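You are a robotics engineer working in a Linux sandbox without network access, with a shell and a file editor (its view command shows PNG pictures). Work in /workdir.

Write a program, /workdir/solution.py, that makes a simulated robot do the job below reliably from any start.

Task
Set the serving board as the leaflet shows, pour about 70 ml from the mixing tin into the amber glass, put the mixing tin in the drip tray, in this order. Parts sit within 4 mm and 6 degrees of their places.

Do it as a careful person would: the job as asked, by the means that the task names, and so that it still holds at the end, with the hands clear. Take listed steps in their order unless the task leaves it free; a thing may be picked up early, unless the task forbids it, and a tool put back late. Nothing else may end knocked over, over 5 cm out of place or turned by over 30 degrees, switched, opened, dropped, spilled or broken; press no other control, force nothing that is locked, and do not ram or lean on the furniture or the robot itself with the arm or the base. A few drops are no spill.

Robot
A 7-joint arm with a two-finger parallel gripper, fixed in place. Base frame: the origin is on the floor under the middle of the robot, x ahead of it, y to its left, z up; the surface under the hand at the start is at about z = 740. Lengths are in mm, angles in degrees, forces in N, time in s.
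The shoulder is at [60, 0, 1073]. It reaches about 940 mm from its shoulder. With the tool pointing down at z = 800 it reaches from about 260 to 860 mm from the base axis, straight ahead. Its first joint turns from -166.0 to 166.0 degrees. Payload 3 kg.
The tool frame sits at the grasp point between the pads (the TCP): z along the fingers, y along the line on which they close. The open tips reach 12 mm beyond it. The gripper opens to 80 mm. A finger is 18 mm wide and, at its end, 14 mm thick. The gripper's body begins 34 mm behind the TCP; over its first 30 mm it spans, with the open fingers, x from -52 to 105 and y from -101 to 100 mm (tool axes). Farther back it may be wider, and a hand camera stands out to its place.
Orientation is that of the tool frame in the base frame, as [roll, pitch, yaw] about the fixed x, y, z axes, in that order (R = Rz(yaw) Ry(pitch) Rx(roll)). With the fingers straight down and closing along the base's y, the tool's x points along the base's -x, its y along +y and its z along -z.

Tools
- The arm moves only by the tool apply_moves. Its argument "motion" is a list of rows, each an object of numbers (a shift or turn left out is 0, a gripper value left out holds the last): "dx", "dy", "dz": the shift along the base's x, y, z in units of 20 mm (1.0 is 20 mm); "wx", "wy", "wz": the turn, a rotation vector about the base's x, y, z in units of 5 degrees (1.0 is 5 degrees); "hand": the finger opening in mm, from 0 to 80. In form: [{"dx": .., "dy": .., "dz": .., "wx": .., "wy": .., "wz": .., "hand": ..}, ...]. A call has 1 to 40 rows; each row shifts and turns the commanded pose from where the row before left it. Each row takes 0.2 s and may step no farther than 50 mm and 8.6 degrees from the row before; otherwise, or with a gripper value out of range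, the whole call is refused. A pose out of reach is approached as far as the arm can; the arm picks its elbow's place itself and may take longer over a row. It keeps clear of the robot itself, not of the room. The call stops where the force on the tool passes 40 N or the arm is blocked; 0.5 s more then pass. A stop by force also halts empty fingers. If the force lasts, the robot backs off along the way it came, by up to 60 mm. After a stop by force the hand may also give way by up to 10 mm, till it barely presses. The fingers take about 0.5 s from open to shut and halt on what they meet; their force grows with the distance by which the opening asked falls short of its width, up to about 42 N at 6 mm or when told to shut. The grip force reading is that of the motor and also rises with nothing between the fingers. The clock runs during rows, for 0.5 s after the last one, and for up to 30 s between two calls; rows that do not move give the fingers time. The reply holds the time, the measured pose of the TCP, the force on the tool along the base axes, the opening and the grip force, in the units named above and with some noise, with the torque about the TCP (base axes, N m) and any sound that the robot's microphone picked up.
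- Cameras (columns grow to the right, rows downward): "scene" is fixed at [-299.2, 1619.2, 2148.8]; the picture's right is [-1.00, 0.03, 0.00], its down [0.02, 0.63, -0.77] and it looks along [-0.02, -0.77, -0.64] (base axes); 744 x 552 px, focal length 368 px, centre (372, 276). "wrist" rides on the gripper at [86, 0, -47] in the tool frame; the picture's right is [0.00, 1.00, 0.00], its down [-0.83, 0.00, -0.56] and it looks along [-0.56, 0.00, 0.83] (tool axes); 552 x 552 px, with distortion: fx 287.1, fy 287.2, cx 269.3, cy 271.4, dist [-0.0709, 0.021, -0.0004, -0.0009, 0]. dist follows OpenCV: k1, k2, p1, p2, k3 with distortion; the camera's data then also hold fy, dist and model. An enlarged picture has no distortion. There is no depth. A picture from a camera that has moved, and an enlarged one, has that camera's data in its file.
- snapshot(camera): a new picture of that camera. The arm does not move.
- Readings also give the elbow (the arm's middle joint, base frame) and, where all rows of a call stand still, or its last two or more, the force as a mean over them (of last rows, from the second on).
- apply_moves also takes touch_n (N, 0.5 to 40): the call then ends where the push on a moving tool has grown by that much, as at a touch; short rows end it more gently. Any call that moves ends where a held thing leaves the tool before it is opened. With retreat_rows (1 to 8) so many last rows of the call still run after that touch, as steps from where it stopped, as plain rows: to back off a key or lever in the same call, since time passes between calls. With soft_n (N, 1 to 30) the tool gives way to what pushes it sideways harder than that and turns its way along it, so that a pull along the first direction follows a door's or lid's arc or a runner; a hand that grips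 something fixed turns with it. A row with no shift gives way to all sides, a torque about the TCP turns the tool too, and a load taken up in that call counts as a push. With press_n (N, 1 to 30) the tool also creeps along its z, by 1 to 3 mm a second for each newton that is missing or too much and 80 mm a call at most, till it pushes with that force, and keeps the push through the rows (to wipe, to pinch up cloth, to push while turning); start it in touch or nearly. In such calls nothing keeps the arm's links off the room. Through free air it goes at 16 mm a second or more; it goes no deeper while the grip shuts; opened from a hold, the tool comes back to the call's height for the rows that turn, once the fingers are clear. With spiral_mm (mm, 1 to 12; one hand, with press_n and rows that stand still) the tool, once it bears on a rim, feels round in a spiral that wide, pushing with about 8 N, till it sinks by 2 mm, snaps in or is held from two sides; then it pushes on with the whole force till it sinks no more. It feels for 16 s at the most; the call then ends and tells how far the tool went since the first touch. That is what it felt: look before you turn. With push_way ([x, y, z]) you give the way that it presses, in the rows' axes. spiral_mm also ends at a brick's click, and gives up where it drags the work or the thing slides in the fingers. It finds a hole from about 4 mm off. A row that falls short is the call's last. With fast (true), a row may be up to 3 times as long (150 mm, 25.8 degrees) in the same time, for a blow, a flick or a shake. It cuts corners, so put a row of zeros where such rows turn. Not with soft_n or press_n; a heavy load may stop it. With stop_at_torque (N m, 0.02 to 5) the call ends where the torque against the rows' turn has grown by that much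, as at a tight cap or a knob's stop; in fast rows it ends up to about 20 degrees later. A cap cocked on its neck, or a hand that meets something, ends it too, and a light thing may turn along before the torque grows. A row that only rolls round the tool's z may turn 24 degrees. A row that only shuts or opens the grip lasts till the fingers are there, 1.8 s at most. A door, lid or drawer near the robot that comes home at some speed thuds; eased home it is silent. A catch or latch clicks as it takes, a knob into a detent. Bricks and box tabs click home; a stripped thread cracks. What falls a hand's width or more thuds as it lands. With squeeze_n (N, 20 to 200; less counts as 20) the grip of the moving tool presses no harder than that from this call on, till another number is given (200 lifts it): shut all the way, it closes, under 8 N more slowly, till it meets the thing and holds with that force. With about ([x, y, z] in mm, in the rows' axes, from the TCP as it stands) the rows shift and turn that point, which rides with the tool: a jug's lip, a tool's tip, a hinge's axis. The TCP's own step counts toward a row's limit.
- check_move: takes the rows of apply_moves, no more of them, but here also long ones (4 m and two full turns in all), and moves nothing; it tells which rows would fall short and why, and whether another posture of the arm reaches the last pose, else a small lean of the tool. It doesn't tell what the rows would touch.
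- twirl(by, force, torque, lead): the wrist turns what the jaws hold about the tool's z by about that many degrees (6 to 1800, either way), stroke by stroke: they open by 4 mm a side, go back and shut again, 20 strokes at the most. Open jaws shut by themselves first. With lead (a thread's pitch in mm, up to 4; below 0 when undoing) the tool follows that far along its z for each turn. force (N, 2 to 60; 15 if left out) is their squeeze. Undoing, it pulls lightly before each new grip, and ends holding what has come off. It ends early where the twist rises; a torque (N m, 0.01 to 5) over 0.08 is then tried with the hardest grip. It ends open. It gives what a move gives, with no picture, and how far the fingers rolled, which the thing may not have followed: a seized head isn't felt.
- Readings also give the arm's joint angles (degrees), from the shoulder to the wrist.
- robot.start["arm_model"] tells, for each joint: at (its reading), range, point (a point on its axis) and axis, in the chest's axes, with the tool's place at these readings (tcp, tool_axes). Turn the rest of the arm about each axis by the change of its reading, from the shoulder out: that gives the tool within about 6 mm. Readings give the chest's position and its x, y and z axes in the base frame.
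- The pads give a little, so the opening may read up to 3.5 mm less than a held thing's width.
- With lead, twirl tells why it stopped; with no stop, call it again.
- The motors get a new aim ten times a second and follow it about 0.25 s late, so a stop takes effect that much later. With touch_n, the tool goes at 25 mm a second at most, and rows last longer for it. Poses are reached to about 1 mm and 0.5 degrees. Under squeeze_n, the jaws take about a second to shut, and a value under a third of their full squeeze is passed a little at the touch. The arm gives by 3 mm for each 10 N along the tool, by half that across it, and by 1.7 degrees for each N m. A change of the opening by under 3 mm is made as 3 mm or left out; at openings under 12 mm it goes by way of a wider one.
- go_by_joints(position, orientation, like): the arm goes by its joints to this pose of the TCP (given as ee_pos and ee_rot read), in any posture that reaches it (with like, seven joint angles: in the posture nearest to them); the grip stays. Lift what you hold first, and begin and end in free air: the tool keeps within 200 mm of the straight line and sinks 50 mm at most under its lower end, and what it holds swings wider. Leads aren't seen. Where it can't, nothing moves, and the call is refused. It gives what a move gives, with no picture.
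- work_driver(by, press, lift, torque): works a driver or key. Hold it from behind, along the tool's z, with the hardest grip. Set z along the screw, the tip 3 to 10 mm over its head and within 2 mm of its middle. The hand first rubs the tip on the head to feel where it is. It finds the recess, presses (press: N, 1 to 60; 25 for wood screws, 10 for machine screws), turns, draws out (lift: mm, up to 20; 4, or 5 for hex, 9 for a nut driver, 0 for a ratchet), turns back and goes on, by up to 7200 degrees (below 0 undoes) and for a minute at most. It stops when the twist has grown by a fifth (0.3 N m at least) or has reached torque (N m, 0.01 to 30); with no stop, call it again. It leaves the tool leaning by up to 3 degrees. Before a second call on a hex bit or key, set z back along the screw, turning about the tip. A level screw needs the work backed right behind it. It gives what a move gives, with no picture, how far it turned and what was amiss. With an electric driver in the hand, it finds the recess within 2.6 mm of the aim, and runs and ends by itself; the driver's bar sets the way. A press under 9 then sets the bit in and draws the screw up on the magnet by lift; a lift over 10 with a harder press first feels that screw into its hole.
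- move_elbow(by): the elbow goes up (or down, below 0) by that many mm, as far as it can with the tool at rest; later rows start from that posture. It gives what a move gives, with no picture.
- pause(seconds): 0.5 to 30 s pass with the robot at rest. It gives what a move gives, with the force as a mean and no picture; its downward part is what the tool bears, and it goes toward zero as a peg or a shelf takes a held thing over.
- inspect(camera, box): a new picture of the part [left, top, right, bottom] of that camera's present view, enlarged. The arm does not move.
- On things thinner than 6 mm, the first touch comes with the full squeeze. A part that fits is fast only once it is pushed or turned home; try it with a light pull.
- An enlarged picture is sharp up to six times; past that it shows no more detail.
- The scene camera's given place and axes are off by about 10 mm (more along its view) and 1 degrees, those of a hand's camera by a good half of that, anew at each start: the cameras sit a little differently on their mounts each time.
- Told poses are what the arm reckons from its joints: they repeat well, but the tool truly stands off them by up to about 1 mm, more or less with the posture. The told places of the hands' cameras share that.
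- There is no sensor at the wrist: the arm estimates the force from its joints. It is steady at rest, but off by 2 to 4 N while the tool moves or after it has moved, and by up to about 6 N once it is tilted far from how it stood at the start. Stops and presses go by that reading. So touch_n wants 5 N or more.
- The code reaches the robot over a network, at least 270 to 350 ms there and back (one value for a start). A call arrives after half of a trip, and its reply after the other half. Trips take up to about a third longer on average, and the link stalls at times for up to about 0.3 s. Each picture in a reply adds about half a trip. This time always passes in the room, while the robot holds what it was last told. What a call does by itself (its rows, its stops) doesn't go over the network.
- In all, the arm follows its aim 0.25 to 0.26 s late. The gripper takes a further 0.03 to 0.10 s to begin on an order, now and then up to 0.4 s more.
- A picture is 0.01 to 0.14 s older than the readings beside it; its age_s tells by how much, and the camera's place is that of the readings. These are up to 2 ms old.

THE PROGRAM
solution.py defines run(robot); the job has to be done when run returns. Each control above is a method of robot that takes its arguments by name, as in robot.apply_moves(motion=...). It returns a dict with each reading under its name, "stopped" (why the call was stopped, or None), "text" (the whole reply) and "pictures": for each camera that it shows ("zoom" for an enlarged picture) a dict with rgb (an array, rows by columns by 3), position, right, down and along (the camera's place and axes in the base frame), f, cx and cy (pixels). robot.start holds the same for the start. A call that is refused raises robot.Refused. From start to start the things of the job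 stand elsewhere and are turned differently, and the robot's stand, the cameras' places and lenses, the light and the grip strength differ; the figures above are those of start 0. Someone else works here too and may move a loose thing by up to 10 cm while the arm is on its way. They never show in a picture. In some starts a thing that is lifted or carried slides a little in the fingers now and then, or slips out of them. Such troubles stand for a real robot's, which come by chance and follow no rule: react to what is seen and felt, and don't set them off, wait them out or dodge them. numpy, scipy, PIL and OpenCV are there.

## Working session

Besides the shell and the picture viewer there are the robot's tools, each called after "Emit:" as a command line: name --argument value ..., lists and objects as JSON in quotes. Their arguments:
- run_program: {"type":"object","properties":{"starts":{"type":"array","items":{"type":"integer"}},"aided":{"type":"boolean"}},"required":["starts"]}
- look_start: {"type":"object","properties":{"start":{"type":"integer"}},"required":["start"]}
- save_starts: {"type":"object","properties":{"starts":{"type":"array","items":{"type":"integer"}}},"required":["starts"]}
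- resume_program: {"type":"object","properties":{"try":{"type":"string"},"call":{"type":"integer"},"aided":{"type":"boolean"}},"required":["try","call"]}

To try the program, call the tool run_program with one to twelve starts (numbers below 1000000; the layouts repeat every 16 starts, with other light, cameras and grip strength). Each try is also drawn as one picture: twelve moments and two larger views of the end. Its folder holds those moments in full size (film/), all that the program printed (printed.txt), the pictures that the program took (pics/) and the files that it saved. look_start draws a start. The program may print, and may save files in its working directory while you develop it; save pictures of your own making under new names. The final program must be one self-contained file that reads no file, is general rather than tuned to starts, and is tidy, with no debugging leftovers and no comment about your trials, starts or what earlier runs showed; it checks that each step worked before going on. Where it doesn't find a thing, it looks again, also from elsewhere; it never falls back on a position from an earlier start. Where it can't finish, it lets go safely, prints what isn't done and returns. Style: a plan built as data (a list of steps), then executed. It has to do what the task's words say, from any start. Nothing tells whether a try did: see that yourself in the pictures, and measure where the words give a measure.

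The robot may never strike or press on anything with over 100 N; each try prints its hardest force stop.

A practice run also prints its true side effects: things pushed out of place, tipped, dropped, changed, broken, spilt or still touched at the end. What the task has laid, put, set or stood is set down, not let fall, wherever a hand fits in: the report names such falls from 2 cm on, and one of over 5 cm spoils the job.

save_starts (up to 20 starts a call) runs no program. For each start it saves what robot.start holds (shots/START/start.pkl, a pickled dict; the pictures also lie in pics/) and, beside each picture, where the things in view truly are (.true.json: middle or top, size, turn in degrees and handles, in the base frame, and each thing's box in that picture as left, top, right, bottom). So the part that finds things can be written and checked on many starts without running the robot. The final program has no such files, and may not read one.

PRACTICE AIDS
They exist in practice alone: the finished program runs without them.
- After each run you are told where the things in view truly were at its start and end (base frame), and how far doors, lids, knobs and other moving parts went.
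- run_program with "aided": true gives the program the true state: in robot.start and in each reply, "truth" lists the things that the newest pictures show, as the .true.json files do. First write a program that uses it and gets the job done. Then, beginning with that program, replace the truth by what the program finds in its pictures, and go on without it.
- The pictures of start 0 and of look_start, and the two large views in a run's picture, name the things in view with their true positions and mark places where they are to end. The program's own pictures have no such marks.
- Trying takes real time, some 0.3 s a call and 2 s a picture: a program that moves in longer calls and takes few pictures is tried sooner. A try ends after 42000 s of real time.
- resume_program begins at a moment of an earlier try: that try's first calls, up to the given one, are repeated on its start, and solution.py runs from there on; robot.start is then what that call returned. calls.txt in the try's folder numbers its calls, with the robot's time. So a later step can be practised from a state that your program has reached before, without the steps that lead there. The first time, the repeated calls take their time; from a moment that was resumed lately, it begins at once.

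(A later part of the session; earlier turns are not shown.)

```bash
cd /workdir; wc -l src/*.py; cat dev/mk.sh
```

```text
   93 src/10_base.py
  248 src/20_arm.py
   94 src/30_room.py
  160 src/40_view.py
  225 src/50_find.py
   47 src/55_liquid.py
  264 src/60_scene.py
  476 src/70_skills.py
   80 src/80_plan.py
 1687 total
#!/bin/bash
# mk.sh            -> clean solution ; mk.sh 'range(12)' [extra.py] -> with hooks
cd /workdir; cat src/*.py > solution.py
if [ -n "$1" ]; then cat dev/hooks.py $2 >> solution.py; echo "STEPS=list($1)" >> solution.py; fi
python -m py_compile solution.py && wc -l solution.py
```

```bash
cd /workdir; cat src/00*.py src/10_base.py src/20_arm.py src/30_room.py 2>/dev/null
```

```text
"""Sets the serving board, pours a measure from the mixing tin and puts the tin in the drip tray.

Lengths are in mm, angles in degrees and volumes in ml, all in the robot's base frame.
"""
import contextlib
import copy
import itertools
from dataclasses import dataclass, replace

import cv2
import numpy as np
from scipy.optimize import brentq, least_squares
from scipy.spatial.transform import Rotation

# ---------------------------------------------------------------------------------------------
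# The parts
# ---------------------------------------------------------------------------------------------

TABLE = 740.0
BOARD_SIZE, BOARD_HEIGHT, RECESS_DEPTH = (260.0, 105.0), 24.0, 12.0
RECESSES = {"end recess": ((-80.0, 10.0), 29.8),
            "middle recess": ((20.0, 10.0), 29.8),
            "small recess": ((93.0, 10.0), 22.9)}
LABEL_AT, LABEL_SIZE = (20.0, -37.5), (40.0, 14.0)
ICE_TRAY_SIZE, ICE_TRAY_HEIGHT = (125.0, 185.0), 9.0
DRIP_TRAY_SIZE, DRIP_TRAY_HEIGHT = (110.0, 110.0), 12.0
TRAY_FLOOR = 4.0
ICE, ICE_ROUNDING = 29.0, 2.5
# Round things are given by their radii and heights.
GLASS, GLASS_BORE, GLASS_HEIGHT, GLASS_FLOOR = 28.9, 25.85, 140.0, 12.0
TIN, TIN_FOOT, TIN_HEIGHT = 27.9, 24.0, 125.0
TIN_BORE, TIN_FOOT_BORE, TIN_DEPTH = 26.8, 22.8, 123.0
LIME, LIME_HEIGHT = 26.0, 23.5
STRAINER, STRAINER_HEIGHT, STRAINER_BAND = 29.1, 45.0, 14.5
REST, REST_BORE, REST_HEIGHT = 30.7, 26.0, 38.7

UP = np.array([0.0, 0.0, 1.0])


class Trouble(Exception):
    """A step cannot be carried on as planned."""


class Missing(Trouble):
    """A thing is not where it was thought to be."""


def level(azimuth):
    """Level unit vectors toward the given azimuths."""
    a = np.radians(azimuth)
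    return np.stack([np.cos(a), np.sin(a), np.zeros_like(a)], -1)


def azimuth_of(vector):
    vector = np.asarray(vector)
    return np.degrees(np.arctan2(vector[..., 1], vector[..., 0]))


def wrap(angle, period=360.0):
    return (angle + period / 2) % period - period / 2


def apart(a, b):
    """Level distance between two points."""
    return float(np.hypot(a[0] - b[0], a[1] - b[1]))


def at_height(point, z):
    return np.array([point[0], point[1], z], float)


def turned(yaw, tilt):
    """The axes of things that are turned by `yaw` and tilted that way by `tilt`."""
    yaw, tilt = np.broadcast_arrays(np.asarray(yaw, float), np.radians(tilt))
    ahead, cos, sin = level(yaw), np.cos(tilt)[..., None], np.sin(tilt)[..., None]
    return np.stack([ahead * cos - UP * sin, level(yaw + 90), ahead * sin + UP * cos], -2)


@dataclass
class Thing:
    """Where a thing is: the middle of its top face or rim, its turn and its tilt."""
    top: np.ndarray
    yaw: float = 0.0
    tilt: float = 0.0
    score: float = 0.0

    @property
    def row(self):
        return np.r_[self.top, self.yaw, self.tilt]

    def points(self, offsets):
        """Points given in the thing's own axes."""
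        return self.top + np.asarray(offsets, float) @ turned(self.yaw, self.tilt)
# ---------------------------------------------------------------------------------------------
# The arm
# ---------------------------------------------------------------------------------------------

TIP, PAD_HALF_WIDTH = 12.0, 9.0
TRAVEL_HEIGHT, SKEW = 1050.0, 16.0
CAMERA_AT, CAMERA_LEAN = np.array([85.6, 0.1, -46.7]), 34.2
CAMERA_AXES = Rotation.from_euler("zy", [90.0, -CAMERA_LEAN], degrees=True).as_matrix()
MAST, MAST_BERTH = np.array([-150.0, 180.0]), 150.0


def tool_axes(heading, lean, roll=0.0):
    """Tool frames. From pointing down with the camera toward `heading`, the tool leans that way
    by `lean`, and then tips to one side, and a little forward, by `roll`."""
    heading, lean, roll = np.broadcast_arrays(heading, lean, roll)
    skew = SKEW * np.sign(roll.ravel())
    tipped = Rotation.from_euler("ZXZ", np.c_[heading.ravel() + skew, roll.ravel(), -skew], True)
    turns = tipped * Rotation.from_euler("Y", -lean.reshape(-1, 1), True)
    return turns.as_matrix().reshape(heading.shape + (3, 3)) * [1, -1, -1]


@dataclass
class Pose:
    point: np.ndarray
    heading: float
    lean: float
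    roll: float = 0.0

    @property
    def axes(self):
        return tool_axes(self.heading, self.lean, self.roll)

    def shifted(self, by):
        return replace(self, point=self.point + by)

    def raised_to(self, z):
        return replace(self, point=at_height(self.point, z))


def columns_of(poses):
    return map(np.array, zip(*((p.point, p.heading, p.lean, p.roll) for p in poses)))


class Linkage:
    """The arm's joints, to tell beforehand how easily poses are reached."""

    def __init__(self, start):
        model = start["arm_model"]
        chest, turn = np.array(start["chest position"]), np.array(start["chest axes"])
        self.zero, self.range = np.array(model["at"]), np.array(model["range"])
        self.points = chest + np.array(model["point"]) @ turn
        self.axes = np.array(model["axis"]) @ turn
        self.axes /= np.linalg.norm(self.axes, axis=1, keepdims=True)
        self.tcp = chest + np.array(model["tcp"]) @ turn
        self.tool = (np.array(model["tool_axes"]) @ turn).T
        self.shoulder = self.points[0]

    def bearing(self, point):
        return azimuth_of(point - self.shoulder)

    def unwound(self, point, heading):
        """The heading as a number on the stretch that the last joint can turn through."""
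        middle = self.bearing(point) + 180 - self.range[6].mean()
        return middle + wrap(heading - middle)

    def forward(self, angles):
        turn, shift = np.tile(np.eye(3), (len(angles), 1, 1)), np.zeros((len(angles), 3))
        points, axes = [], []
        for point, axis, change in zip(self.points, self.axes, np.radians(angles - self.zero).T):
            points.append(turn @ point + shift)
            axes.append(turn @ axis)
            turn = turn @ Rotation.from_rotvec(change[:, None] * axis).as_matrix()
            shift = points[-1] - turn @ point
        return turn @ self.tcp + shift, turn @ self.tool, np.stack(points, 1), np.stack(axes, 1)

    def at_reach(self, points, reach):
        """The points, brought to the given level distance from the shoulder."""
        outward = (points - self.shoulder) * [1, 1, 0]
        return points - outward + reach * level(azimuth_of(outward))

    def solve(self, points, headings, leans, rolls=0.0):
        """For each pose: the degrees left before a stop or a stretch, points of the forearm, and
        the joint angles."""
        bearing, near = self.bearing(points), self.at_reach(points, 550.0)
        angles = np.tile([0.0, 15.0, 0.0, 105.0, 0.0, 60.0, 0.0], (len(points), 1))
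        angles[:, 0], angles[:, 6] = bearing, bearing + 180 - self.unwound(points, headings)
        for count in range(-2, 20):
            first, second = np.clip([count / 8, count / 6 - 1], 0, 1)
            goal = tool_axes(headings, first * leans, second * rolls)
            tcp, tool, joints, axes = self.forward(angles)
            twist = Rotation.from_matrix(goal @ tool.transpose(0, 2, 1)).as_rotvec()
            error = np.hstack([near + second * (points - near) - tcp, 300 * twist])
            jacobian = np.concatenate([np.cross(axes, tcp[:, None] - joints), 300 * axes], 2)
            jacobian[:, 2] *= 0.3
            normal = jacobian.transpose(0, 2, 1) @ jacobian + 400 * np.eye(6)
            step = np.degrees(jacobian @ np.linalg.solve(normal, error[..., None]))[..., 0]
            step[:, 2] *= 0.3
            angles += step / np.maximum(1, abs(step).max(1, keepdims=True) / 25)
            angles[:, 3] = np.maximum(angles[:, 3], 33)
        shares = np.linspace(0, 1, 7)[:, None]
        forearm = joints[:, 4, None] + shares * (joints[:, 3] - joints[:, 4])[:, None]
        from_mast = np.linalg.norm(forearm[..., :2] - MAST, axis=2).min(1) - MAST_BERTH
        to_stops = np.minimum(angles - self.range[:, 0], self.range[:, 1] - angles).min(1)
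        ease = np.min([to_stops, angles[:, 3] - 36, angles[:, 5], from_mast / 2], 0)
        return np.where(np.linalg.norm(error, axis=1) < 3, ease, -90), forearm, angles

    def ease(self, poses):
        """The least ease of reach among the poses."""
        return self.solve(*columns_of(poses))[0].min()


class Arm:
    """Moves the tool along straight, eased lines and keeps the latest readings."""

    def __init__(self, robot):
        self.robot, self.linkage, self.reading = robot, Linkage(robot.start), robot.start
        self.aim = self.measured()

    def measured(self):
        turn = Rotation.from_euler("xyz", self.reading["ee_rot"], degrees=True)
        return np.array(self.reading["ee_pos"], float), turn.as_matrix()

    @property
    def pose(self):
        point, axes = self.aim
        roll = np.degrees(np.arcsin(np.clip(-axes[2, 1] / np.cos(np.radians(SKEW)), -1, 1)))
        heading = azimuth_of(axes[:, 1]) - azimuth_of(tool_axes(0.0, 0.0, roll)[:, 1])
        ahead, _, down = axes[:, 2] @ tool_axes(heading, 0.0, roll)
        return Pose(point, heading, np.degrees(np.arctan2(ahead, down)), roll)

    @property
    def point(self):
        return self.measured()[0]

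    @property
    def opening(self):
        return self.reading["opening"]

    def line(self, start, goal, speed, spin):
        turn = self.linkage.unwound(goal.point, goal.heading)
        turn -= self.linkage.unwound(start.point, start.heading)
        way, tip, roll = goal.point - start.point, goal.lean - start.lean, goal.roll - start.roll
        seconds = max(np.linalg.norm(way) / speed, np.linalg.norm([turn, tip, roll]) / spin)
        count = max(1, int(np.ceil(seconds * 5 * np.pi / 2)))
        shares = (1 - np.cos(np.pi * np.arange(1, count + 1) / count)) / 2
        return [Pose(start.point + s * way, start.heading + s * turn, start.lean + s * tip,
                     start.roll + s * roll) for s in shares]

    def follow(self, poses, **options):
        """Runs through the poses, one row each. Returns why it stopped early, or None."""
        for first in range(0, len(poses), 40):
            rows, (point, axes) = [], self.aim
            for pose in poses[first:first + 40]:
                turn = Rotation.from_matrix(pose.axes @ axes.T).as_rotvec(degrees=True)
                values = np.r_[(pose.point - point) / 20, turn / 5].tolist()
                rows.append(dict(zip(("dx", "dy", "dz", "wx", "wy", "wz"), values)))
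                point, axes = pose.point, pose.axes
            self.reading = self.robot.apply_moves(motion=rows, **options)
            self.aim = point, axes
            if self.reading["stopped"] or np.linalg.norm(self.point - point) > 5:
                self.aim = self.measured()
                return self.reading["stopped"] or "the arm fell short"
        return None

    def path(self, stops, speed, spin):
        return [pose for leg in zip(stops, stops[1:]) for pose in self.line(*leg, speed, spin)]

    def move(self, *goals, speed=230.0, spin=40.0):
        """Moves through free air, by way of each of the goals."""
        stopped = self.follow(self.path([self.pose, *goals], speed, spin))
        if stopped:
            raise Trouble(f"a move ended early ({stopped})")

    def route(self, start, goal):
        """Stops for going up, across and down to the goal, so that the hand turns where it has
        room to. Gives the ease of reach along them too."""
        start, end = (p.raised_to(max(TRAVEL_HEIGHT, p.point[2])) for p in (start, goal))
        wanted = min(12.0, self.linkage.ease([start, end]) - 3)
        routes = [[]]
        for reach in (600.0, 520.0):
            first, last = (replace(p, point=self.linkage.at_reach(p.point, reach))
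                           for p in (start, end))
            upright = [replace(p, lean=min(start.lean, goal.lean, key=abs)) for p in (first, last)]
            routes += [[first, last], [*upright, last], [first, *upright]]
        eases = []
        for stops in routes:
            eases.append(self.linkage.ease(self.path([start, *stops, end], 400.0, 70.0)))
            if eases[-1] >= wanted:
                break
        return [start, *routes[int(np.argmax(eases))], end, goal], max(eases)

    def travel(self, goal, **pace):
        """Goes over everything to the goal."""
        self.move(*self.route(self.pose, goal)[0][:-1], **pace)
        self.right_elbow()
        if goal.point[2] < TRAVEL_HEIGHT:
            self.move(goal, **pace)

    def right_elbow(self):
        """Brings the elbow back up where it has strayed to the side."""
        (ease,), _, (angles,) = self.linkage.solve(*columns_of([self.pose]))
        if ease > 0 and abs(self.reading["joint angles"][2] - angles[2]) > 20:
            point, axes = self.aim
            turn = Rotation.from_matrix(axes).as_euler("xyz", degrees=True)
            with contextlib.suppress(self.robot.Refused):
                self.reading = self.robot.go_by_joints(position=point.tolist(), like=angles.tolist(),
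                                                       orientation=turn.tolist())

    def settle(self, goal):
        """Takes out what the arm lags behind its aim."""
        self.move(goal)
        for _ in range(2):
            miss = goal.point - self.point
            if np.hypot(*miss[:2]) < 0.35:
                break
            self.follow([self.pose.shifted(miss)])

    def feel_to(self, goal, step=4.0):
        """Goes straight to the goal's point. Tells whether it touched something on the way."""
        here, way = self.pose, goal.point - self.pose.point
        shares = np.linspace(0, 1, 2 + int(np.linalg.norm(way) / step))[1:]
        return self.follow([here.shifted(s * way) for s in shares], touch_n=6.0) is not None

    def feel_down(self, z, step=4.0):
        return self.feel_to(self.pose.raised_to(z), step)

    def press_down(self, force, spiral, seconds=1.0):
        rows = [{"dz": 0.0}] * int(seconds * 5)
        self.reading = self.robot.apply_moves(motion=rows, press_n=force, spiral_mm=spiral,
                                              push_way=[0.0, 0.0, -1.0])
        self.aim = self.measured()

    def grip(self, opening, **options):
        self.reading = self.robot.apply_moves(motion=[{"hand": float(opening)}], **options)

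    def pinch(self, opening):
        """Shuts the fingers on a soft thing, a little further each time, till they press it."""
        for asked in opening - 0.6 * np.arange(4):
            self.grip(asked + 5)
            self.grip(asked)
            self.wait(0.5)
            if self.reading["gripper_force"] > 1.5:
                break

    def wait(self, seconds):
        self.reading = self.robot.pause(seconds=seconds)


# ---------------------------------------------------------------------------------------------
# Room for the hand
# ---------------------------------------------------------------------------------------------

def box_skin(xs, ys, zs, pitch=14.0):
    """Points over the surface of a box."""
    ticks = [np.linspace(a, b, int(np.ceil((b - a) / pitch)) + 1) for a, b in (xs, ys, zs)]
    grid = np.stack(np.meshgrid(*ticks), -1).reshape(-1, 3)
    return grid[((grid == grid.min(0)) | (grid == grid.max(0))).any(1)]


HAND_SKIN = np.vstack([box_skin((-22, 22), (-103, 103), (-60, -34)),
                       box_skin((-27, 27), (-104, 104), (-111, -70), 28.0),
                       box_skin((-53, -30), (-17, 17), (-84, -47)),
                       box_skin((79, 108), (-14, 14), (-85, -52)),
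                       box_skin((30, 79), (-6, 6), (-98, -72), 26.0),
                       box_skin((-38, 38), (-90, -44), (-150, -113), 26.0)])


def finger_skin(opening):
    half = opening / 2
    one = np.vstack([box_skin((-9, 9), (half, half + 15), (-6, TIP), 9.0),
                     box_skin((-11, 11), (half + 10, half + 27), (-34, -18))])
    return np.vstack([one, one * [1, -1, 1]])


def hand_bodies(opening):
    """The parts of the hand that its camera sees, as convex bodies."""
    half = opening / 2
    pad = box_skin((-10, 10), (half - 1, half + 16), (-7, TIP + 1))
    link = np.vstack([box_skin((-10, 10), (half + 6, half + 18), (-8, 4)),
                      box_skin((-12, 12), (half + 14, half + 34), (-36, -30))])
    root = box_skin((-12, 12), (half + 2, half + 30), (-36, -26))
    fingers = [part * [1, side, 1] for part in (pad, link, root) for side in (1, -1)]
    return fingers + [box_skin((-22, 22), (-104, 104), (-60, -33), 60.0)]


class HeightMap:
    """How high the table is built over, on a level grid."""
    CELL, HALF = 2.0, 620.0

    def __init__(self, middle):
        self.corner, self.size = np.array(middle[:2]) - self.HALF, int(2 * self.HALF / self.CELL)
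        self.heights = np.zeros((self.size, self.size), np.float32)

    def cells(self, points):
        cells = np.rint((np.asarray(points)[..., :2] - self.corner) / self.CELL)
        return np.clip(cells, 0, self.size - 1).astype(np.int32)

    def points(self):
        x, y = np.meshgrid(*(start + self.CELL * np.arange(self.size) for start in self.corner))
        return np.stack([x, y, np.full_like(x, TABLE)], -1)

    def covered(self, outline):
        mask = np.zeros(self.heights.shape, np.uint8)
        return cv2.fillConvexPoly(mask, cv2.convexHull(self.cells(outline)), 1) > 0

    def distance_to(self, mask):
        return cv2.distanceTransform((~mask).astype(np.uint8), cv2.DIST_L2, 5) * self.CELL

    def build(self, mask, z):
        self.heights = np.where(mask, np.maximum(self.heights, z), self.heights)

    def clearance(self, points):
        """The distance from each point to the nearest thing on the table; below zero inside."""
        cells = self.cells(points)
        index, nearest = cells[..., 1] * self.size + cells[..., 0], np.float32(200.0)
        z = points[..., 2].astype(np.float32)
        for top in np.unique(self.heights)[1:]:
            built = self.heights >= top
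            beside, above = (self.distance_to(built) - self.distance_to(~built)).flat[index], z - top
            outside = np.hypot(np.maximum(beside, 0), np.maximum(above, 0))
            nearest = np.minimum(nearest, outside + np.minimum(np.maximum(beside, above), 0))
        return nearest


def rate_poses(linkage, room, poses, opening, load=np.zeros((0, 3))):
    """Rates poses that are come to from above, by free room and by ease of reach.

    The rating is below zero where a pose is unfit. `load` holds points of a thing in the hand.
    """
    points, *angles = columns_of(poses)
    ease, forearm, _ = linkage.solve(points, *angles)
    lifted = np.c_[points[:, :2], np.maximum(points[:, 2], TRAVEL_HEIGHT)]
    ease = np.minimum(ease, linkage.solve(lifted, *angles[:2])[0])
    axes = tool_axes(*angles).transpose(0, 2, 1)
    skin = points[:, None] + np.vstack([HAND_SKIN, load, finger_skin(opening)]) @ axes
    wrist = points[:, None] + np.outer([-140, -180, -220, -260], UP) @ axes
    radii = np.r_[np.zeros(skin.shape[1]), np.full(4, 50.0), np.full(7, 80.0)]
    free = (room.clearance(np.concatenate([skin, wrist, forearm], 1)) - radii).min(1)
    free = np.minimum(free, skin[:, :len(HAND_SKIN), 2].min(1) - TABLE - DRIP_TRAY_HEIGHT)
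    rating = np.minimum(free - 2, 1.5 * (ease - 2))
    return np.minimum(rating, 14) + 0.15 * np.clip(rating - 14, 0, 40)
```

```bash
cd /workdir; cat src/40_view.py src/50_find.py src/55_liquid.py
```

```text
# ---------------------------------------------------------------------------------------------
# Pictures
# ---------------------------------------------------------------------------------------------

class View:
    """A picture from the hand's camera, freed of distortion.

    `hiding` holds the corners of convex bodies that ride with the hand and block the view.
    """

    def __init__(self, picture, hiding, mount):
        told = np.array([[picture["f"], 0, picture["cx"] - 0.5],
                         [0, picture.get("fy", picture["f"]), picture["cy"] - 0.5], [0, 0, 1]])
        self.f, self.centre, self.rgb = float(picture["f"]), told[:2, 2], picture["rgb"]
        if "dist" in picture:
            ideal = told.copy()
            ideal[1, 1] = self.f
            maps = cv2.initUndistortRectifyMap(told, np.array(picture["dist"]), None, ideal,
                                               self.rgb.shape[1::-1], cv2.CV_32FC1)
            self.rgb = cv2.remap(self.rgb, *maps, cv2.INTER_CUBIC, None, cv2.BORDER_REPLICATE)
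        axes = np.array([picture["right"], picture["down"], picture["along"]]).T
        self.told = np.array(picture["position"], float), Rotation.from_matrix(axes).as_matrix()
        self.hiding, self.fields = hiding, {}
        self.logs = np.log(self.rgb.astype(np.float32) + 12)
        soft = cv2.GaussianBlur(self.logs, (0, 0), 1.0)
        self.hue = soft[..., :2] - soft[..., 1:]
        self.remount(mount)

    def placed(self, mount):
        """The camera's place and axes, if it sits off its told place by this shift and turn."""
        eye, axes = self.told
        return eye + axes @ mount[:3], axes @ Rotation.from_rotvec(mount[3:], True).as_matrix()

    def remount(self, mount):
        self.mount, (self.eye, self.axes) = mount, self.placed(mount)
        clear = np.zeros(self.rgb.shape[:2], np.uint8)
        clear[3:-3, 3:-3] = 1
        for corners in self.hiding:
            cv2.fillConvexPoly(clear, cv2.convexHull(self.pixels(corners).astype(np.int32)), 0)
        self.clear = cv2.erode(clear, np.ones((5, 5), np.uint8)).astype(np.float32)

    def hidden_by(self, bodies):
        view = copy.copy(self)
        view.hiding = bodies
        view.remount(self.mount)
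        return view

    def local(self, points):
        return (points - self.eye).astype(np.float32) @ self.axes.astype(np.float32)

    def pixels(self, points):
        local = self.local(points)
        return local[..., :2] * (self.f / np.maximum(local[..., 2:], 5)) + self.centre

    def rays(self, pixels):
        return np.c_[(pixels - self.centre) / self.f, np.ones(len(pixels))]

    @staticmethod
    def sample(layer, pixels):
        """What a layer of the picture holds at these pixels, and zero outside it."""
        flat = pixels.reshape(-1, 2).astype(np.float32)
        rows = np.resize(flat, (len(flat) // 1024 + 1, 1024, 2))
        values = cv2.remap(layer, rows, None, cv2.INTER_LINEAR).reshape(-1, *layer.shape[2:])
        return values[:len(flat)].reshape(pixels.shape[:-1] + layer.shape[2:])

    def edges(self, blur):
        """How plainly an edge runs through each pixel, as a vector at twice its normal's angle."""
        blur = max(0.8, 2 ** (round(2 * np.log2(blur)) / 2))
        if blur not in self.fields:
            soft = cv2.GaussianBlur(self.logs, (0, 0), max(0.6, 0.4 * blur))
            gy, gx = np.gradient(soft, axis=(0, 1))
            tensor = np.stack([gx * gx - gy * gy, 2 * gx * gy, gx * gx + gy * gy], -1).sum(2)
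            tensor = cv2.GaussianBlur(tensor, (0, 0), 0.8 * blur)
            energy = tensor[..., 2]
            usual = 2 * np.percentile(energy, 25) + 0.2 * cv2.GaussianBlur(energy, (0, 0), 2 * blur)
            self.fields[blur] = tensor[..., :2] / (0.8 * energy + usual + 1e-7)[..., None]
        return self.fields[blur]

    def edge_along(self, points, tangents, blur):
        """How well edges run along the tangents, within `blur` mm, and whether the points show."""
        local, way = self.local(points), tangents @ self.axes.astype(np.float32)
        blur = blur * self.f / np.linalg.norm(local[len(local) // 2, 0])
        slope = local[..., :2] / np.maximum(local[..., 2:], 5)
        pixels, way = slope * self.f + self.centre, way[..., :2] - slope * way[..., 2:]
        field = self.sample(self.edges(blur), pixels)
        dx, dy = way[..., 0], way[..., 1]
        along = (field[..., 0] * (dy * dy - dx * dx) - field[..., 1] * 2 * dx * dy)
        return along / (dx * dx + dy * dy + 1e-9), self.sample(self.clear, pixels)

    def like(self, points, hue):
        """How like the given hue the picture is at the points, and whether they show."""
        if hue not in self.fields:
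            middle, spread = np.array(hue, np.float32).reshape(2, 2)
            like = 1 / (1 + (((self.hue - middle) / spread) ** 2).sum(2) ** 2)
            burnt_out = (self.rgb[..., 1] > 248) & (middle[1] > 0.3)
            self.fields[hue] = np.maximum(like, np.float32(0.7) * burnt_out)
        pixels = self.pixels(points)
        return self.sample(self.fields[hue], pixels), self.sample(self.clear, pixels)


# The edges of a wide open pad that the camera sees: both ends, and the way out of the pad.
PAD_EDGES = np.array([[(7.8, 42.5, 10.65), (7.8, 47.5, 10.65), (0, 0, 1)],
                      [(7.8, 49.7, 7.6), (7.8, 49.7, -3.4), (0, 1, 0)],
                      [(6.0, 47.9, -5.35), (-6.0, 47.9, -5.35), (0, 1, 0)],
                      [(-7.9, 46.5, -5.35), (-7.9, 41.5, -5.35), (-1, 0, 0)]])


def shift_by_pads(views, mount):
    """The camera's shift at which the dark pads lie where they belong."""
    grey = cv2.GaussianBlur(np.mean([view.logs.mean(2) for view in views], 0), (0, 0), 0.8)
    first, last, out = np.vstack([PAD_EDGES, PAD_EDGES * [1, -1, 1]]).transpose(1, 0, 2)
    pairs = np.linspace(first, last, 6) + np.multiply.outer([-0.3, 0.3], out[None])
    pairs = (pairs.reshape(2, -1, 3) - CAMERA_AT) @ CAMERA_AXES
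    shift, turn = mount[:3], Rotation.from_rotvec(mount[3:], degrees=True).as_matrix()
    for step in (0.4, 0.05):
        shifts = shift + step * np.array(list(itertools.product(range(-9, 10), repeat=3)))
        local = (pairs[:, None] - shifts[:, None]) @ turn
        dark, light = View.sample(grey, local[..., :2] / local[..., 2:] * views[0].f + views[0].centre)
        shift = shifts[(light - dark).sum(1).argmax()]
    return shift


def fit_mount(views):
    """How the camera sits off its told place, from the marks that the views have in common and
    from the open fingers."""
    sift, marks = cv2.SIFT_create(2000, contrastThreshold=0.02, enable_precise_upscale=True), []
    for view in views:
        grey = cv2.cvtColor(view.rgb, cv2.COLOR_RGB2GRAY)
        spots, looks = sift.detectAndCompute(grey, view.clear.astype(np.uint8))
        if len(spots) > 20:
            marks.append((view, view.rays(np.array([spot.pt for spot in spots])), looks))
    pairs = []
    for (one, rays, looks), (other, other_rays, other_looks) in itertools.combinations(marks, 2):
        same = np.array([(best.queryIdx, best.trainIdx)
                         for best, rival in cv2.BFMatcher().knnMatch(looks, other_looks, k=2)
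                         if best.distance < 0.75 * rival.distance])
        if len(same) >= 10:
            pairs.append((one, other, rays[same[:, 0]], other_rays[same[:, 1]]))
    if len(pairs) < 4:
        raise Trouble("the pictures have too little in common to set the camera by")

    def misses(mount):
        result = []
        for one, other, rays, other_rays in pairs:
            (eye, axes), (other_eye, other_axes) = one.placed(mount), other.placed(mount)
            lines = np.cross(other_eye - eye, other_rays @ other_axes.T) @ axes
            other_lines = np.cross(other_eye - eye, rays @ axes.T) @ other_axes
            slope = np.linalg.norm(np.c_[lines[:, :2], other_lines[:, :2]], axis=1)
            result.append(one.f * (lines * rays).sum(1) / slope)
        return np.concatenate(result)

    mount = np.zeros(6)
    for scale in (4.0, 1.5, 0.5):
        mount = least_squares(misses, mount, loss="cauchy", f_scale=scale).x
    for _ in range(2):
        mount[:3] = shift_by_pads(views, mount)
        mount[3:] = least_squares(lambda turn: misses(np.r_[mount[:3], turn]), mount[3:],
                                  loss="cauchy", f_scale=0.5).x
    return mount

# ---------------------------------------------------------------------------------------------
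# Finding things
# ---------------------------------------------------------------------------------------------

def circle(radius, z=0.0, count=24, weight=1.0, at=(0.0, 0.0)):
    """A line of a thing: rows of a point, the tangent there, and the weight it has."""
    around = (np.arange(count) + 0.618 * radius) * 360.0 / count
    return np.c_[radius * level(around) + [*at, z], level(around + 90), np.full(count, weight)]


def rectangle(size, z=0.0, count=6, weight=1.0, at=(0.0, 0.0), share=0.8):
    sides, along = [], share * np.linspace(-1, 1, count)[:, None]
    for azimuth in (0.0, 90.0, 180.0, 270.0):
        points = (level(azimuth) + along * level(azimuth + 90)) * [*size, 0] / 2 + [*at, z]
        sides.append(np.c_[points, np.tile([*level(azimuth + 90), weight], (count, 1))])
    return np.vstack(sides)


def cube_edges(side, middle):
    around = np.vstack([rectangle((side, side), z, 3, share=0.7) for z in (-side / 2, side / 2)])
    edges = np.vstack([around, around[around[:, 3] ** 2 > 0.5][:, [2, 1, 0, 5, 4, 3, 6]]])
    return edges + [0, 0, middle, 0, 0, 0, 0]


def patch(inner, outer, z=0.0):
    """Spots where a thing shows its hue, and spots around it where it does not."""
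    return np.vstack([circle(inner / 2, z, 4), circle(inner, z, 6), circle(outer, z, 8, -0.5)])


def prism(*lines):
    return np.vstack(lines)[:, :3]


def block(size, height):
    return prism(*(rectangle(size, z, 2, share=1) for z in (0, -height)))


def weighed(views, poses, marks, read):
    """The weighted mean of what `read` finds at the marks, for each of a thing's poses.

    A pose is a row of x, y, z, yaw and tilt. Marks that do not show count a little against it.
    """
    result, weights = [], marks[:, 6].astype(np.float32)
    whole = np.maximum(weights, 0)
    for part in np.array_split(poses, len(poses) * len(marks) // 200000 + 1):
        axes = turned(part[:, 3], part[:, 4]).astype(np.float32)
        points = part[:, None, :3].astype(np.float32) + marks[:, :3].astype(np.float32) @ axes
        tangents = marks[:, 3:6].astype(np.float32) @ axes
        found, shown = 0, 0
        for view in views:
            values, clear = read(view, points, tangents)
            found, shown = found + (values * clear) @ weights, shown + clear @ whole
        result.append(found / (0.8 * shown + 0.2 * len(views) * whole.sum()))
    return np.concatenate(result)


@dataclass
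class Kind:
    """What a kind of thing looks like, in its own axes from the middle of its top.

    `body` holds points of its hull. `period` is the turn after which it looks the same again,
    `toppled` the height of its top and its tilt when it lies on its side, `sure` the score that
    it has at least in a close look, and `lifted` more lines that show when it is in the hand.
    """
    height: float
    body: np.ndarray
    lines: tuple
    spots: np.ndarray
    hue: tuple
    period: float = 0.0
    toppled: tuple = ()
    sure: float = 0.75
    lifted: tuple = ()
    shortlist = 1500

    def middle(self, thing):
        return thing.points([0.0, 0.0, -self.height / 2])

    @property
    def radius(self):
        return np.linalg.norm(self.body[:, :2], axis=1).max()

    def edges_at(self, view, points, tangents, blur):
        return view.edge_along(points, tangents, blur)

    def line_score(self, views, poses, blur, rough=False):
        marks = self.lines[0][::2] if rough else np.vstack(self.lines)
        return weighed(views, poses, marks, lambda *where: self.edges_at(*where, blur))

    def hue_score(self, views, poses):
        return 0.4 * weighed(views, poses, self.spots, lambda view, at, _: view.like(at, self.hue))


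class ClearCube(Kind):
    """A clear cube with rounded edges, known by its outline and by the calm around that."""
    shortlist = 20000

    def edges_at(self, view, points, tangents, blur):
        normals = np.cross(tangents, points - view.eye.astype(np.float32))
        normals /= np.linalg.norm(normals, axis=-1, keepdims=True)
        facing = (normals * (points - points.mean(-2, keepdims=True))).sum(-1)
        normals *= np.sign(facing)[..., None]
        on, clear = view.edge_along(points + ICE_ROUNDING * normals, tangents, blur)
        beyond = view.edge_along(points + (ICE_ROUNDING + 2.5 * blur) * normals, tangents, blur)[0]
        return 1.5 * on - abs(beyond), clear * (abs(facing) > ICE / 2 - ICE_ROUNDING)


def glass(hue):
    return Kind(GLASS_HEIGHT, prism(circle(GLASS), circle(GLASS, -GLASS_HEIGHT)),
                (circle(GLASS), circle(GLASS_BORE)), patch(18, 75, -50), hue,
                lifted=(circle(GLASS, -GLASS_HEIGHT),))


def tray(size, height, hue, period):
    lines = (rectangle(size, -1, 8), rectangle(np.subtract(size, 9), -3, 8, 0.3))
    spots = patch(0.4 * min(size), 0.75 * max(size))
    return Kind(height, block(size, height), lines, spots, hue, period, sure=1.15)


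# Hues are log(red / green) and log(green / blue), followed by the spread of each.
TABLE_HUE, GREY = (-0.13, 0.17, 0.08, 0.13), (0.0, 0.01, 0.08, 0.11)
HOLLOW = Kind(BOARD_HEIGHT, None, (circle(RECESSES["end recess"][1]),), patch(20, 90),
              (0.19, 0.16, 0.1, 0.12))
ICE_FROM_ABOVE = Kind(ICE, None, (rectangle((ICE, ICE), -ICE_ROUNDING, 8, share=0.75),),
                      patch(9, 50), GREY, 90.0)
KINDS = {
    "board": Kind(BOARD_HEIGHT, block(BOARD_SIZE, BOARD_HEIGHT),
                  (np.vstack([circle(radius, at=at) for at, radius in RECESSES.values()]),
                   rectangle(BOARD_SIZE, count=8), rectangle(LABEL_SIZE, count=3, at=LABEL_AT)),
                  np.vstack([rectangle((26, 5), count=2, at=LABEL_AT),
                             rectangle((64, 26), count=2, weight=-0.5, at=LABEL_AT)]),
                  (0.2, 0.7, 0.3, 0.4), 360.0),
    "drip tray": tray(DRIP_TRAY_SIZE, DRIP_TRAY_HEIGHT, (0.9, 0.06, 0.4, 0.25), 90.0),
    "ice tray": tray(ICE_TRAY_SIZE, ICE_TRAY_HEIGHT, GREY, 180.0),
    "amber glass": glass((0.33, 0.8, 0.25, 0.4)),
    "soda glass": glass((-0.07, 0.11, 0.1, 0.12)),
    "mixing tin": Kind(TIN_HEIGHT, prism(*(circle(TIN + s * (TIN_FOOT - TIN), -s * TIN_HEIGHT)
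                                           for s in np.linspace(0, 1, 12))),
                       (circle(TIN), circle(TIN_BORE)), patch(18, 75, -10), (0.03, 0.1, 0.07, 0.2)),
    "lime": Kind(LIME_HEIGHT, prism(circle(LIME), circle(0.7 * LIME, -LIME_HEIGHT)),
                 (circle(LIME, count=36),), patch(19, 38), (-0.03, 0.45, 0.09, 0.25)),
    "strainer rest": Kind(REST_HEIGHT, prism(circle(REST), circle(REST + 3, -REST_HEIGHT)),
                          (circle(REST), circle(REST_BORE)), patch(14, 52, -6), GREY),
    "strainer": Kind(STRAINER_HEIGHT, prism(circle(STRAINER), circle(STRAINER, -STRAINER_BAND),
                                            circle(4.7, -STRAINER_HEIGHT)),
                     (circle(STRAINER), circle(26.2), circle(23.3, -3.0),
                      circle(STRAINER, -STRAINER_BAND, weight=0.4)),
                     patch(14, 48, -6), GREY, toppled=(31.7, 51.5), sure=1.0),
    "ice block": ClearCube(ICE, block((ICE, ICE), ICE),
                           (cube_edges(ICE - 2 * ICE_ROUNDING, -ICE / 2),), patch(9, 50), GREY, 90.0),
}


def kind_of(name):
    return KINDS[name.rstrip(" 0123456789")]


def spread(poses, *offsets):
    """Each pose with every mix of the offsets to x, y, z, yaw and tilt."""
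    mixes = np.stack(np.meshgrid(*offsets, indexing="ij"), -1).reshape(-1, 5)
    return (np.reshape(poses, (-1, 1, 5)) + mixes).reshape(-1, 5)


def distinct(poses, scores, count, gap):
    """The best poses that lie at least `gap` apart."""
    chosen, scores = [], scores.copy()
    while len(chosen) < count and len(scores) and scores.max() > -np.inf:
        chosen.append(poses[scores.argmax()])
        scores[np.hypot(*(poses[:, :2] - chosen[-1][:2]).T) < gap] = -np.inf
    return chosen


def refine(views, kind, pose, blurs=(2.0, 1.0), rise=False, turn=True):
    """Shifts and turns a pose till the thing's lines lie best on the pictures' edges."""
    lever = np.radians(np.linalg.norm(kind.lines[0][:, :2], axis=1).max())
    turns, tilts = bool(turn and (kind.period or pose[4])), bool(turn and pose[4])
    free = np.array([1, 1, rise or tilts, turns / lever, tilts / lever])
    for blur in blurs:
        for step in (blur, blur / 2, blur / 4):
            for _ in range(4):
                near = spread(pose, *([0, -step * f, step * f] if f else [0] for f in free))
                scores = kind.line_score(views, near, blur)
                pose = near[scores.argmax()]
                if scores.argmax() == 0:
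                    break
    score = scores.max() + kind.hue_score(views, pose[None])[0]
    return Thing(pose[:3], wrap(pose[3]), pose[4], float(score))


def candidates(views, kind, floor, count=5, blurs=(2.0, 1.0)):
    """The likeliest places of a thing that rests on one of the floor points, best first."""
    things = []
    for height, tilt in [(kind.height, 0.0), kind.toppled][:1 + bool(kind.toppled)]:
        poses = np.c_[floor + height * UP, np.zeros((len(floor), 2))]
        hues, period = kind.hue_score(views, poses), 360.0 if tilt else kind.period
        if period:
            keep = np.argsort(-hues)[:kind.shortlist]
            yaws = np.arange(0, period, 15.0 if tilt else 6.0)
            poses, hues = spread(poses[keep], 0, 0, 0, yaws, tilt), np.repeat(hues[keep], len(yaws))
        scores = kind.line_score(views, poses, blurs[0], rough=True) + hues
        starts = distinct(poses, scores, count, 7 * blurs[0])
        things += [refine(views, kind, pose, blurs) for pose in starts]
    things.sort(key=lambda thing: -thing.score)
    return [thing for rank, thing in enumerate(things)
            if all(apart(thing.top, better.top) > 10 for better in things[:rank])]


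def find_board(views, floor):
    """The board, by trying each round hollow as one of its large recesses."""
    kind, poses = KINDS["board"], []
    yaws = np.arange(0, 360, 2.0)
    for hollow in candidates(views, HOLLOW, floor, 8):
        for name in ("end recess", "middle recess"):
            tops = hollow.top - np.r_[RECESSES[name][0], 0] @ turned(yaws, 0.0)
            poses.append(np.c_[tops, yaws, 0 * yaws])
    poses = np.vstack(poses)
    scores = kind.line_score(views, poses, 2.0) + kind.hue_score(views, poses)
    return refine(views, kind, poses[scores.argmax()])


def table_points(middle, radius, pitch=3.0):
    ticks = np.arange(-radius, radius + pitch, pitch)
    offsets = np.stack(np.meshgrid(ticks, ticks, 0.0), -1).reshape(-1, 3)
    return at_height(middle, TABLE) + offsets[np.linalg.norm(offsets, axis=1) <= radius]


# ---------------------------------------------------------------------------------------------
# The liquid in the tin
# ---------------------------------------------------------------------------------------------

def tin_bore(depth):
    return TIN_BORE + (TIN_FOOT_BORE - TIN_BORE) * depth / TIN_DEPTH


def volume_below(depth):
    top, foot = tin_bore(depth), TIN_FOOT_BORE
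    return np.pi / 3 * (TIN_DEPTH - depth) * (top * top + top * foot + foot * foot) / 1000


def volume_kept(tilt):
    """What the tin can hold when it is tilted this far."""
    depths = np.linspace(0, TIN_DEPTH, 400)
    radii = tin_bore(depths)
    chord = np.clip((TIN_BORE - depths / np.tan(np.radians(tilt))) / radii, -1, 1)
    areas = radii ** 2 * (np.arccos(chord) - chord * np.sqrt(1 - chord ** 2))
    return areas.mean() * TIN_DEPTH / 1000


def tilt_keeping(volume):
    return brentq(lambda tilt: volume_kept(tilt) - np.clip(volume, 2.0, 225.0), 1.0, 90.0)


def volume_seen(view, tin):
    """What the tin holds, from the size of the liquid's yellow surface as seen through the mouth."""
    tin = refine([view], KINDS["mixing tin"], tin.row, (1.0, 0.5, 0.25), rise=True, turn=False)
    yellow = cv2.GaussianBlur(view.logs[..., :2].mean(2) - view.logs[..., 2], (0, 0), 1.0)
    depths, aside, scores = np.arange(20.0, TIN_DEPTH, 0.5), np.arange(-5.0, 5.1, 0.5), []
    offsets, ring = spread(np.zeros(5), aside, aside, 0, 0, 0)[:, None, :3], circle(1.0, count=48)
    for depth in depths:
        points = tin.points([0, 0, -depth]) + offsets + tin_bore(depth) * ring[:, :3]
        share = (tin.top[2] - view.eye[2]) / (points[..., 2:] - view.eye[2])
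        at_mouth = view.eye + share * (points - view.eye) - tin.top
        edge, shown = view.edge_along(points, ring[:, 3:6], 0.35)
        shown = shown * (np.linalg.norm(at_mouth, axis=-1) < TIN_BORE - 0.7)
        inside, outside = (view.sample(yellow, view.pixels(points + way * ring[:, :3]))
                           for way in (-0.6, 0.6))
        found = ((edge + np.clip((inside - outside) / 0.15, -1, 1)) * shown).sum(1)
        scores.append((found / (0.7 * shown.sum(1) + 0.3 * len(ring))).max())
    if max(scores) < 0.8:
        raise Missing("the level in the tin cannot be seen")
    return volume_below(depths[np.argmax(scores)])
```

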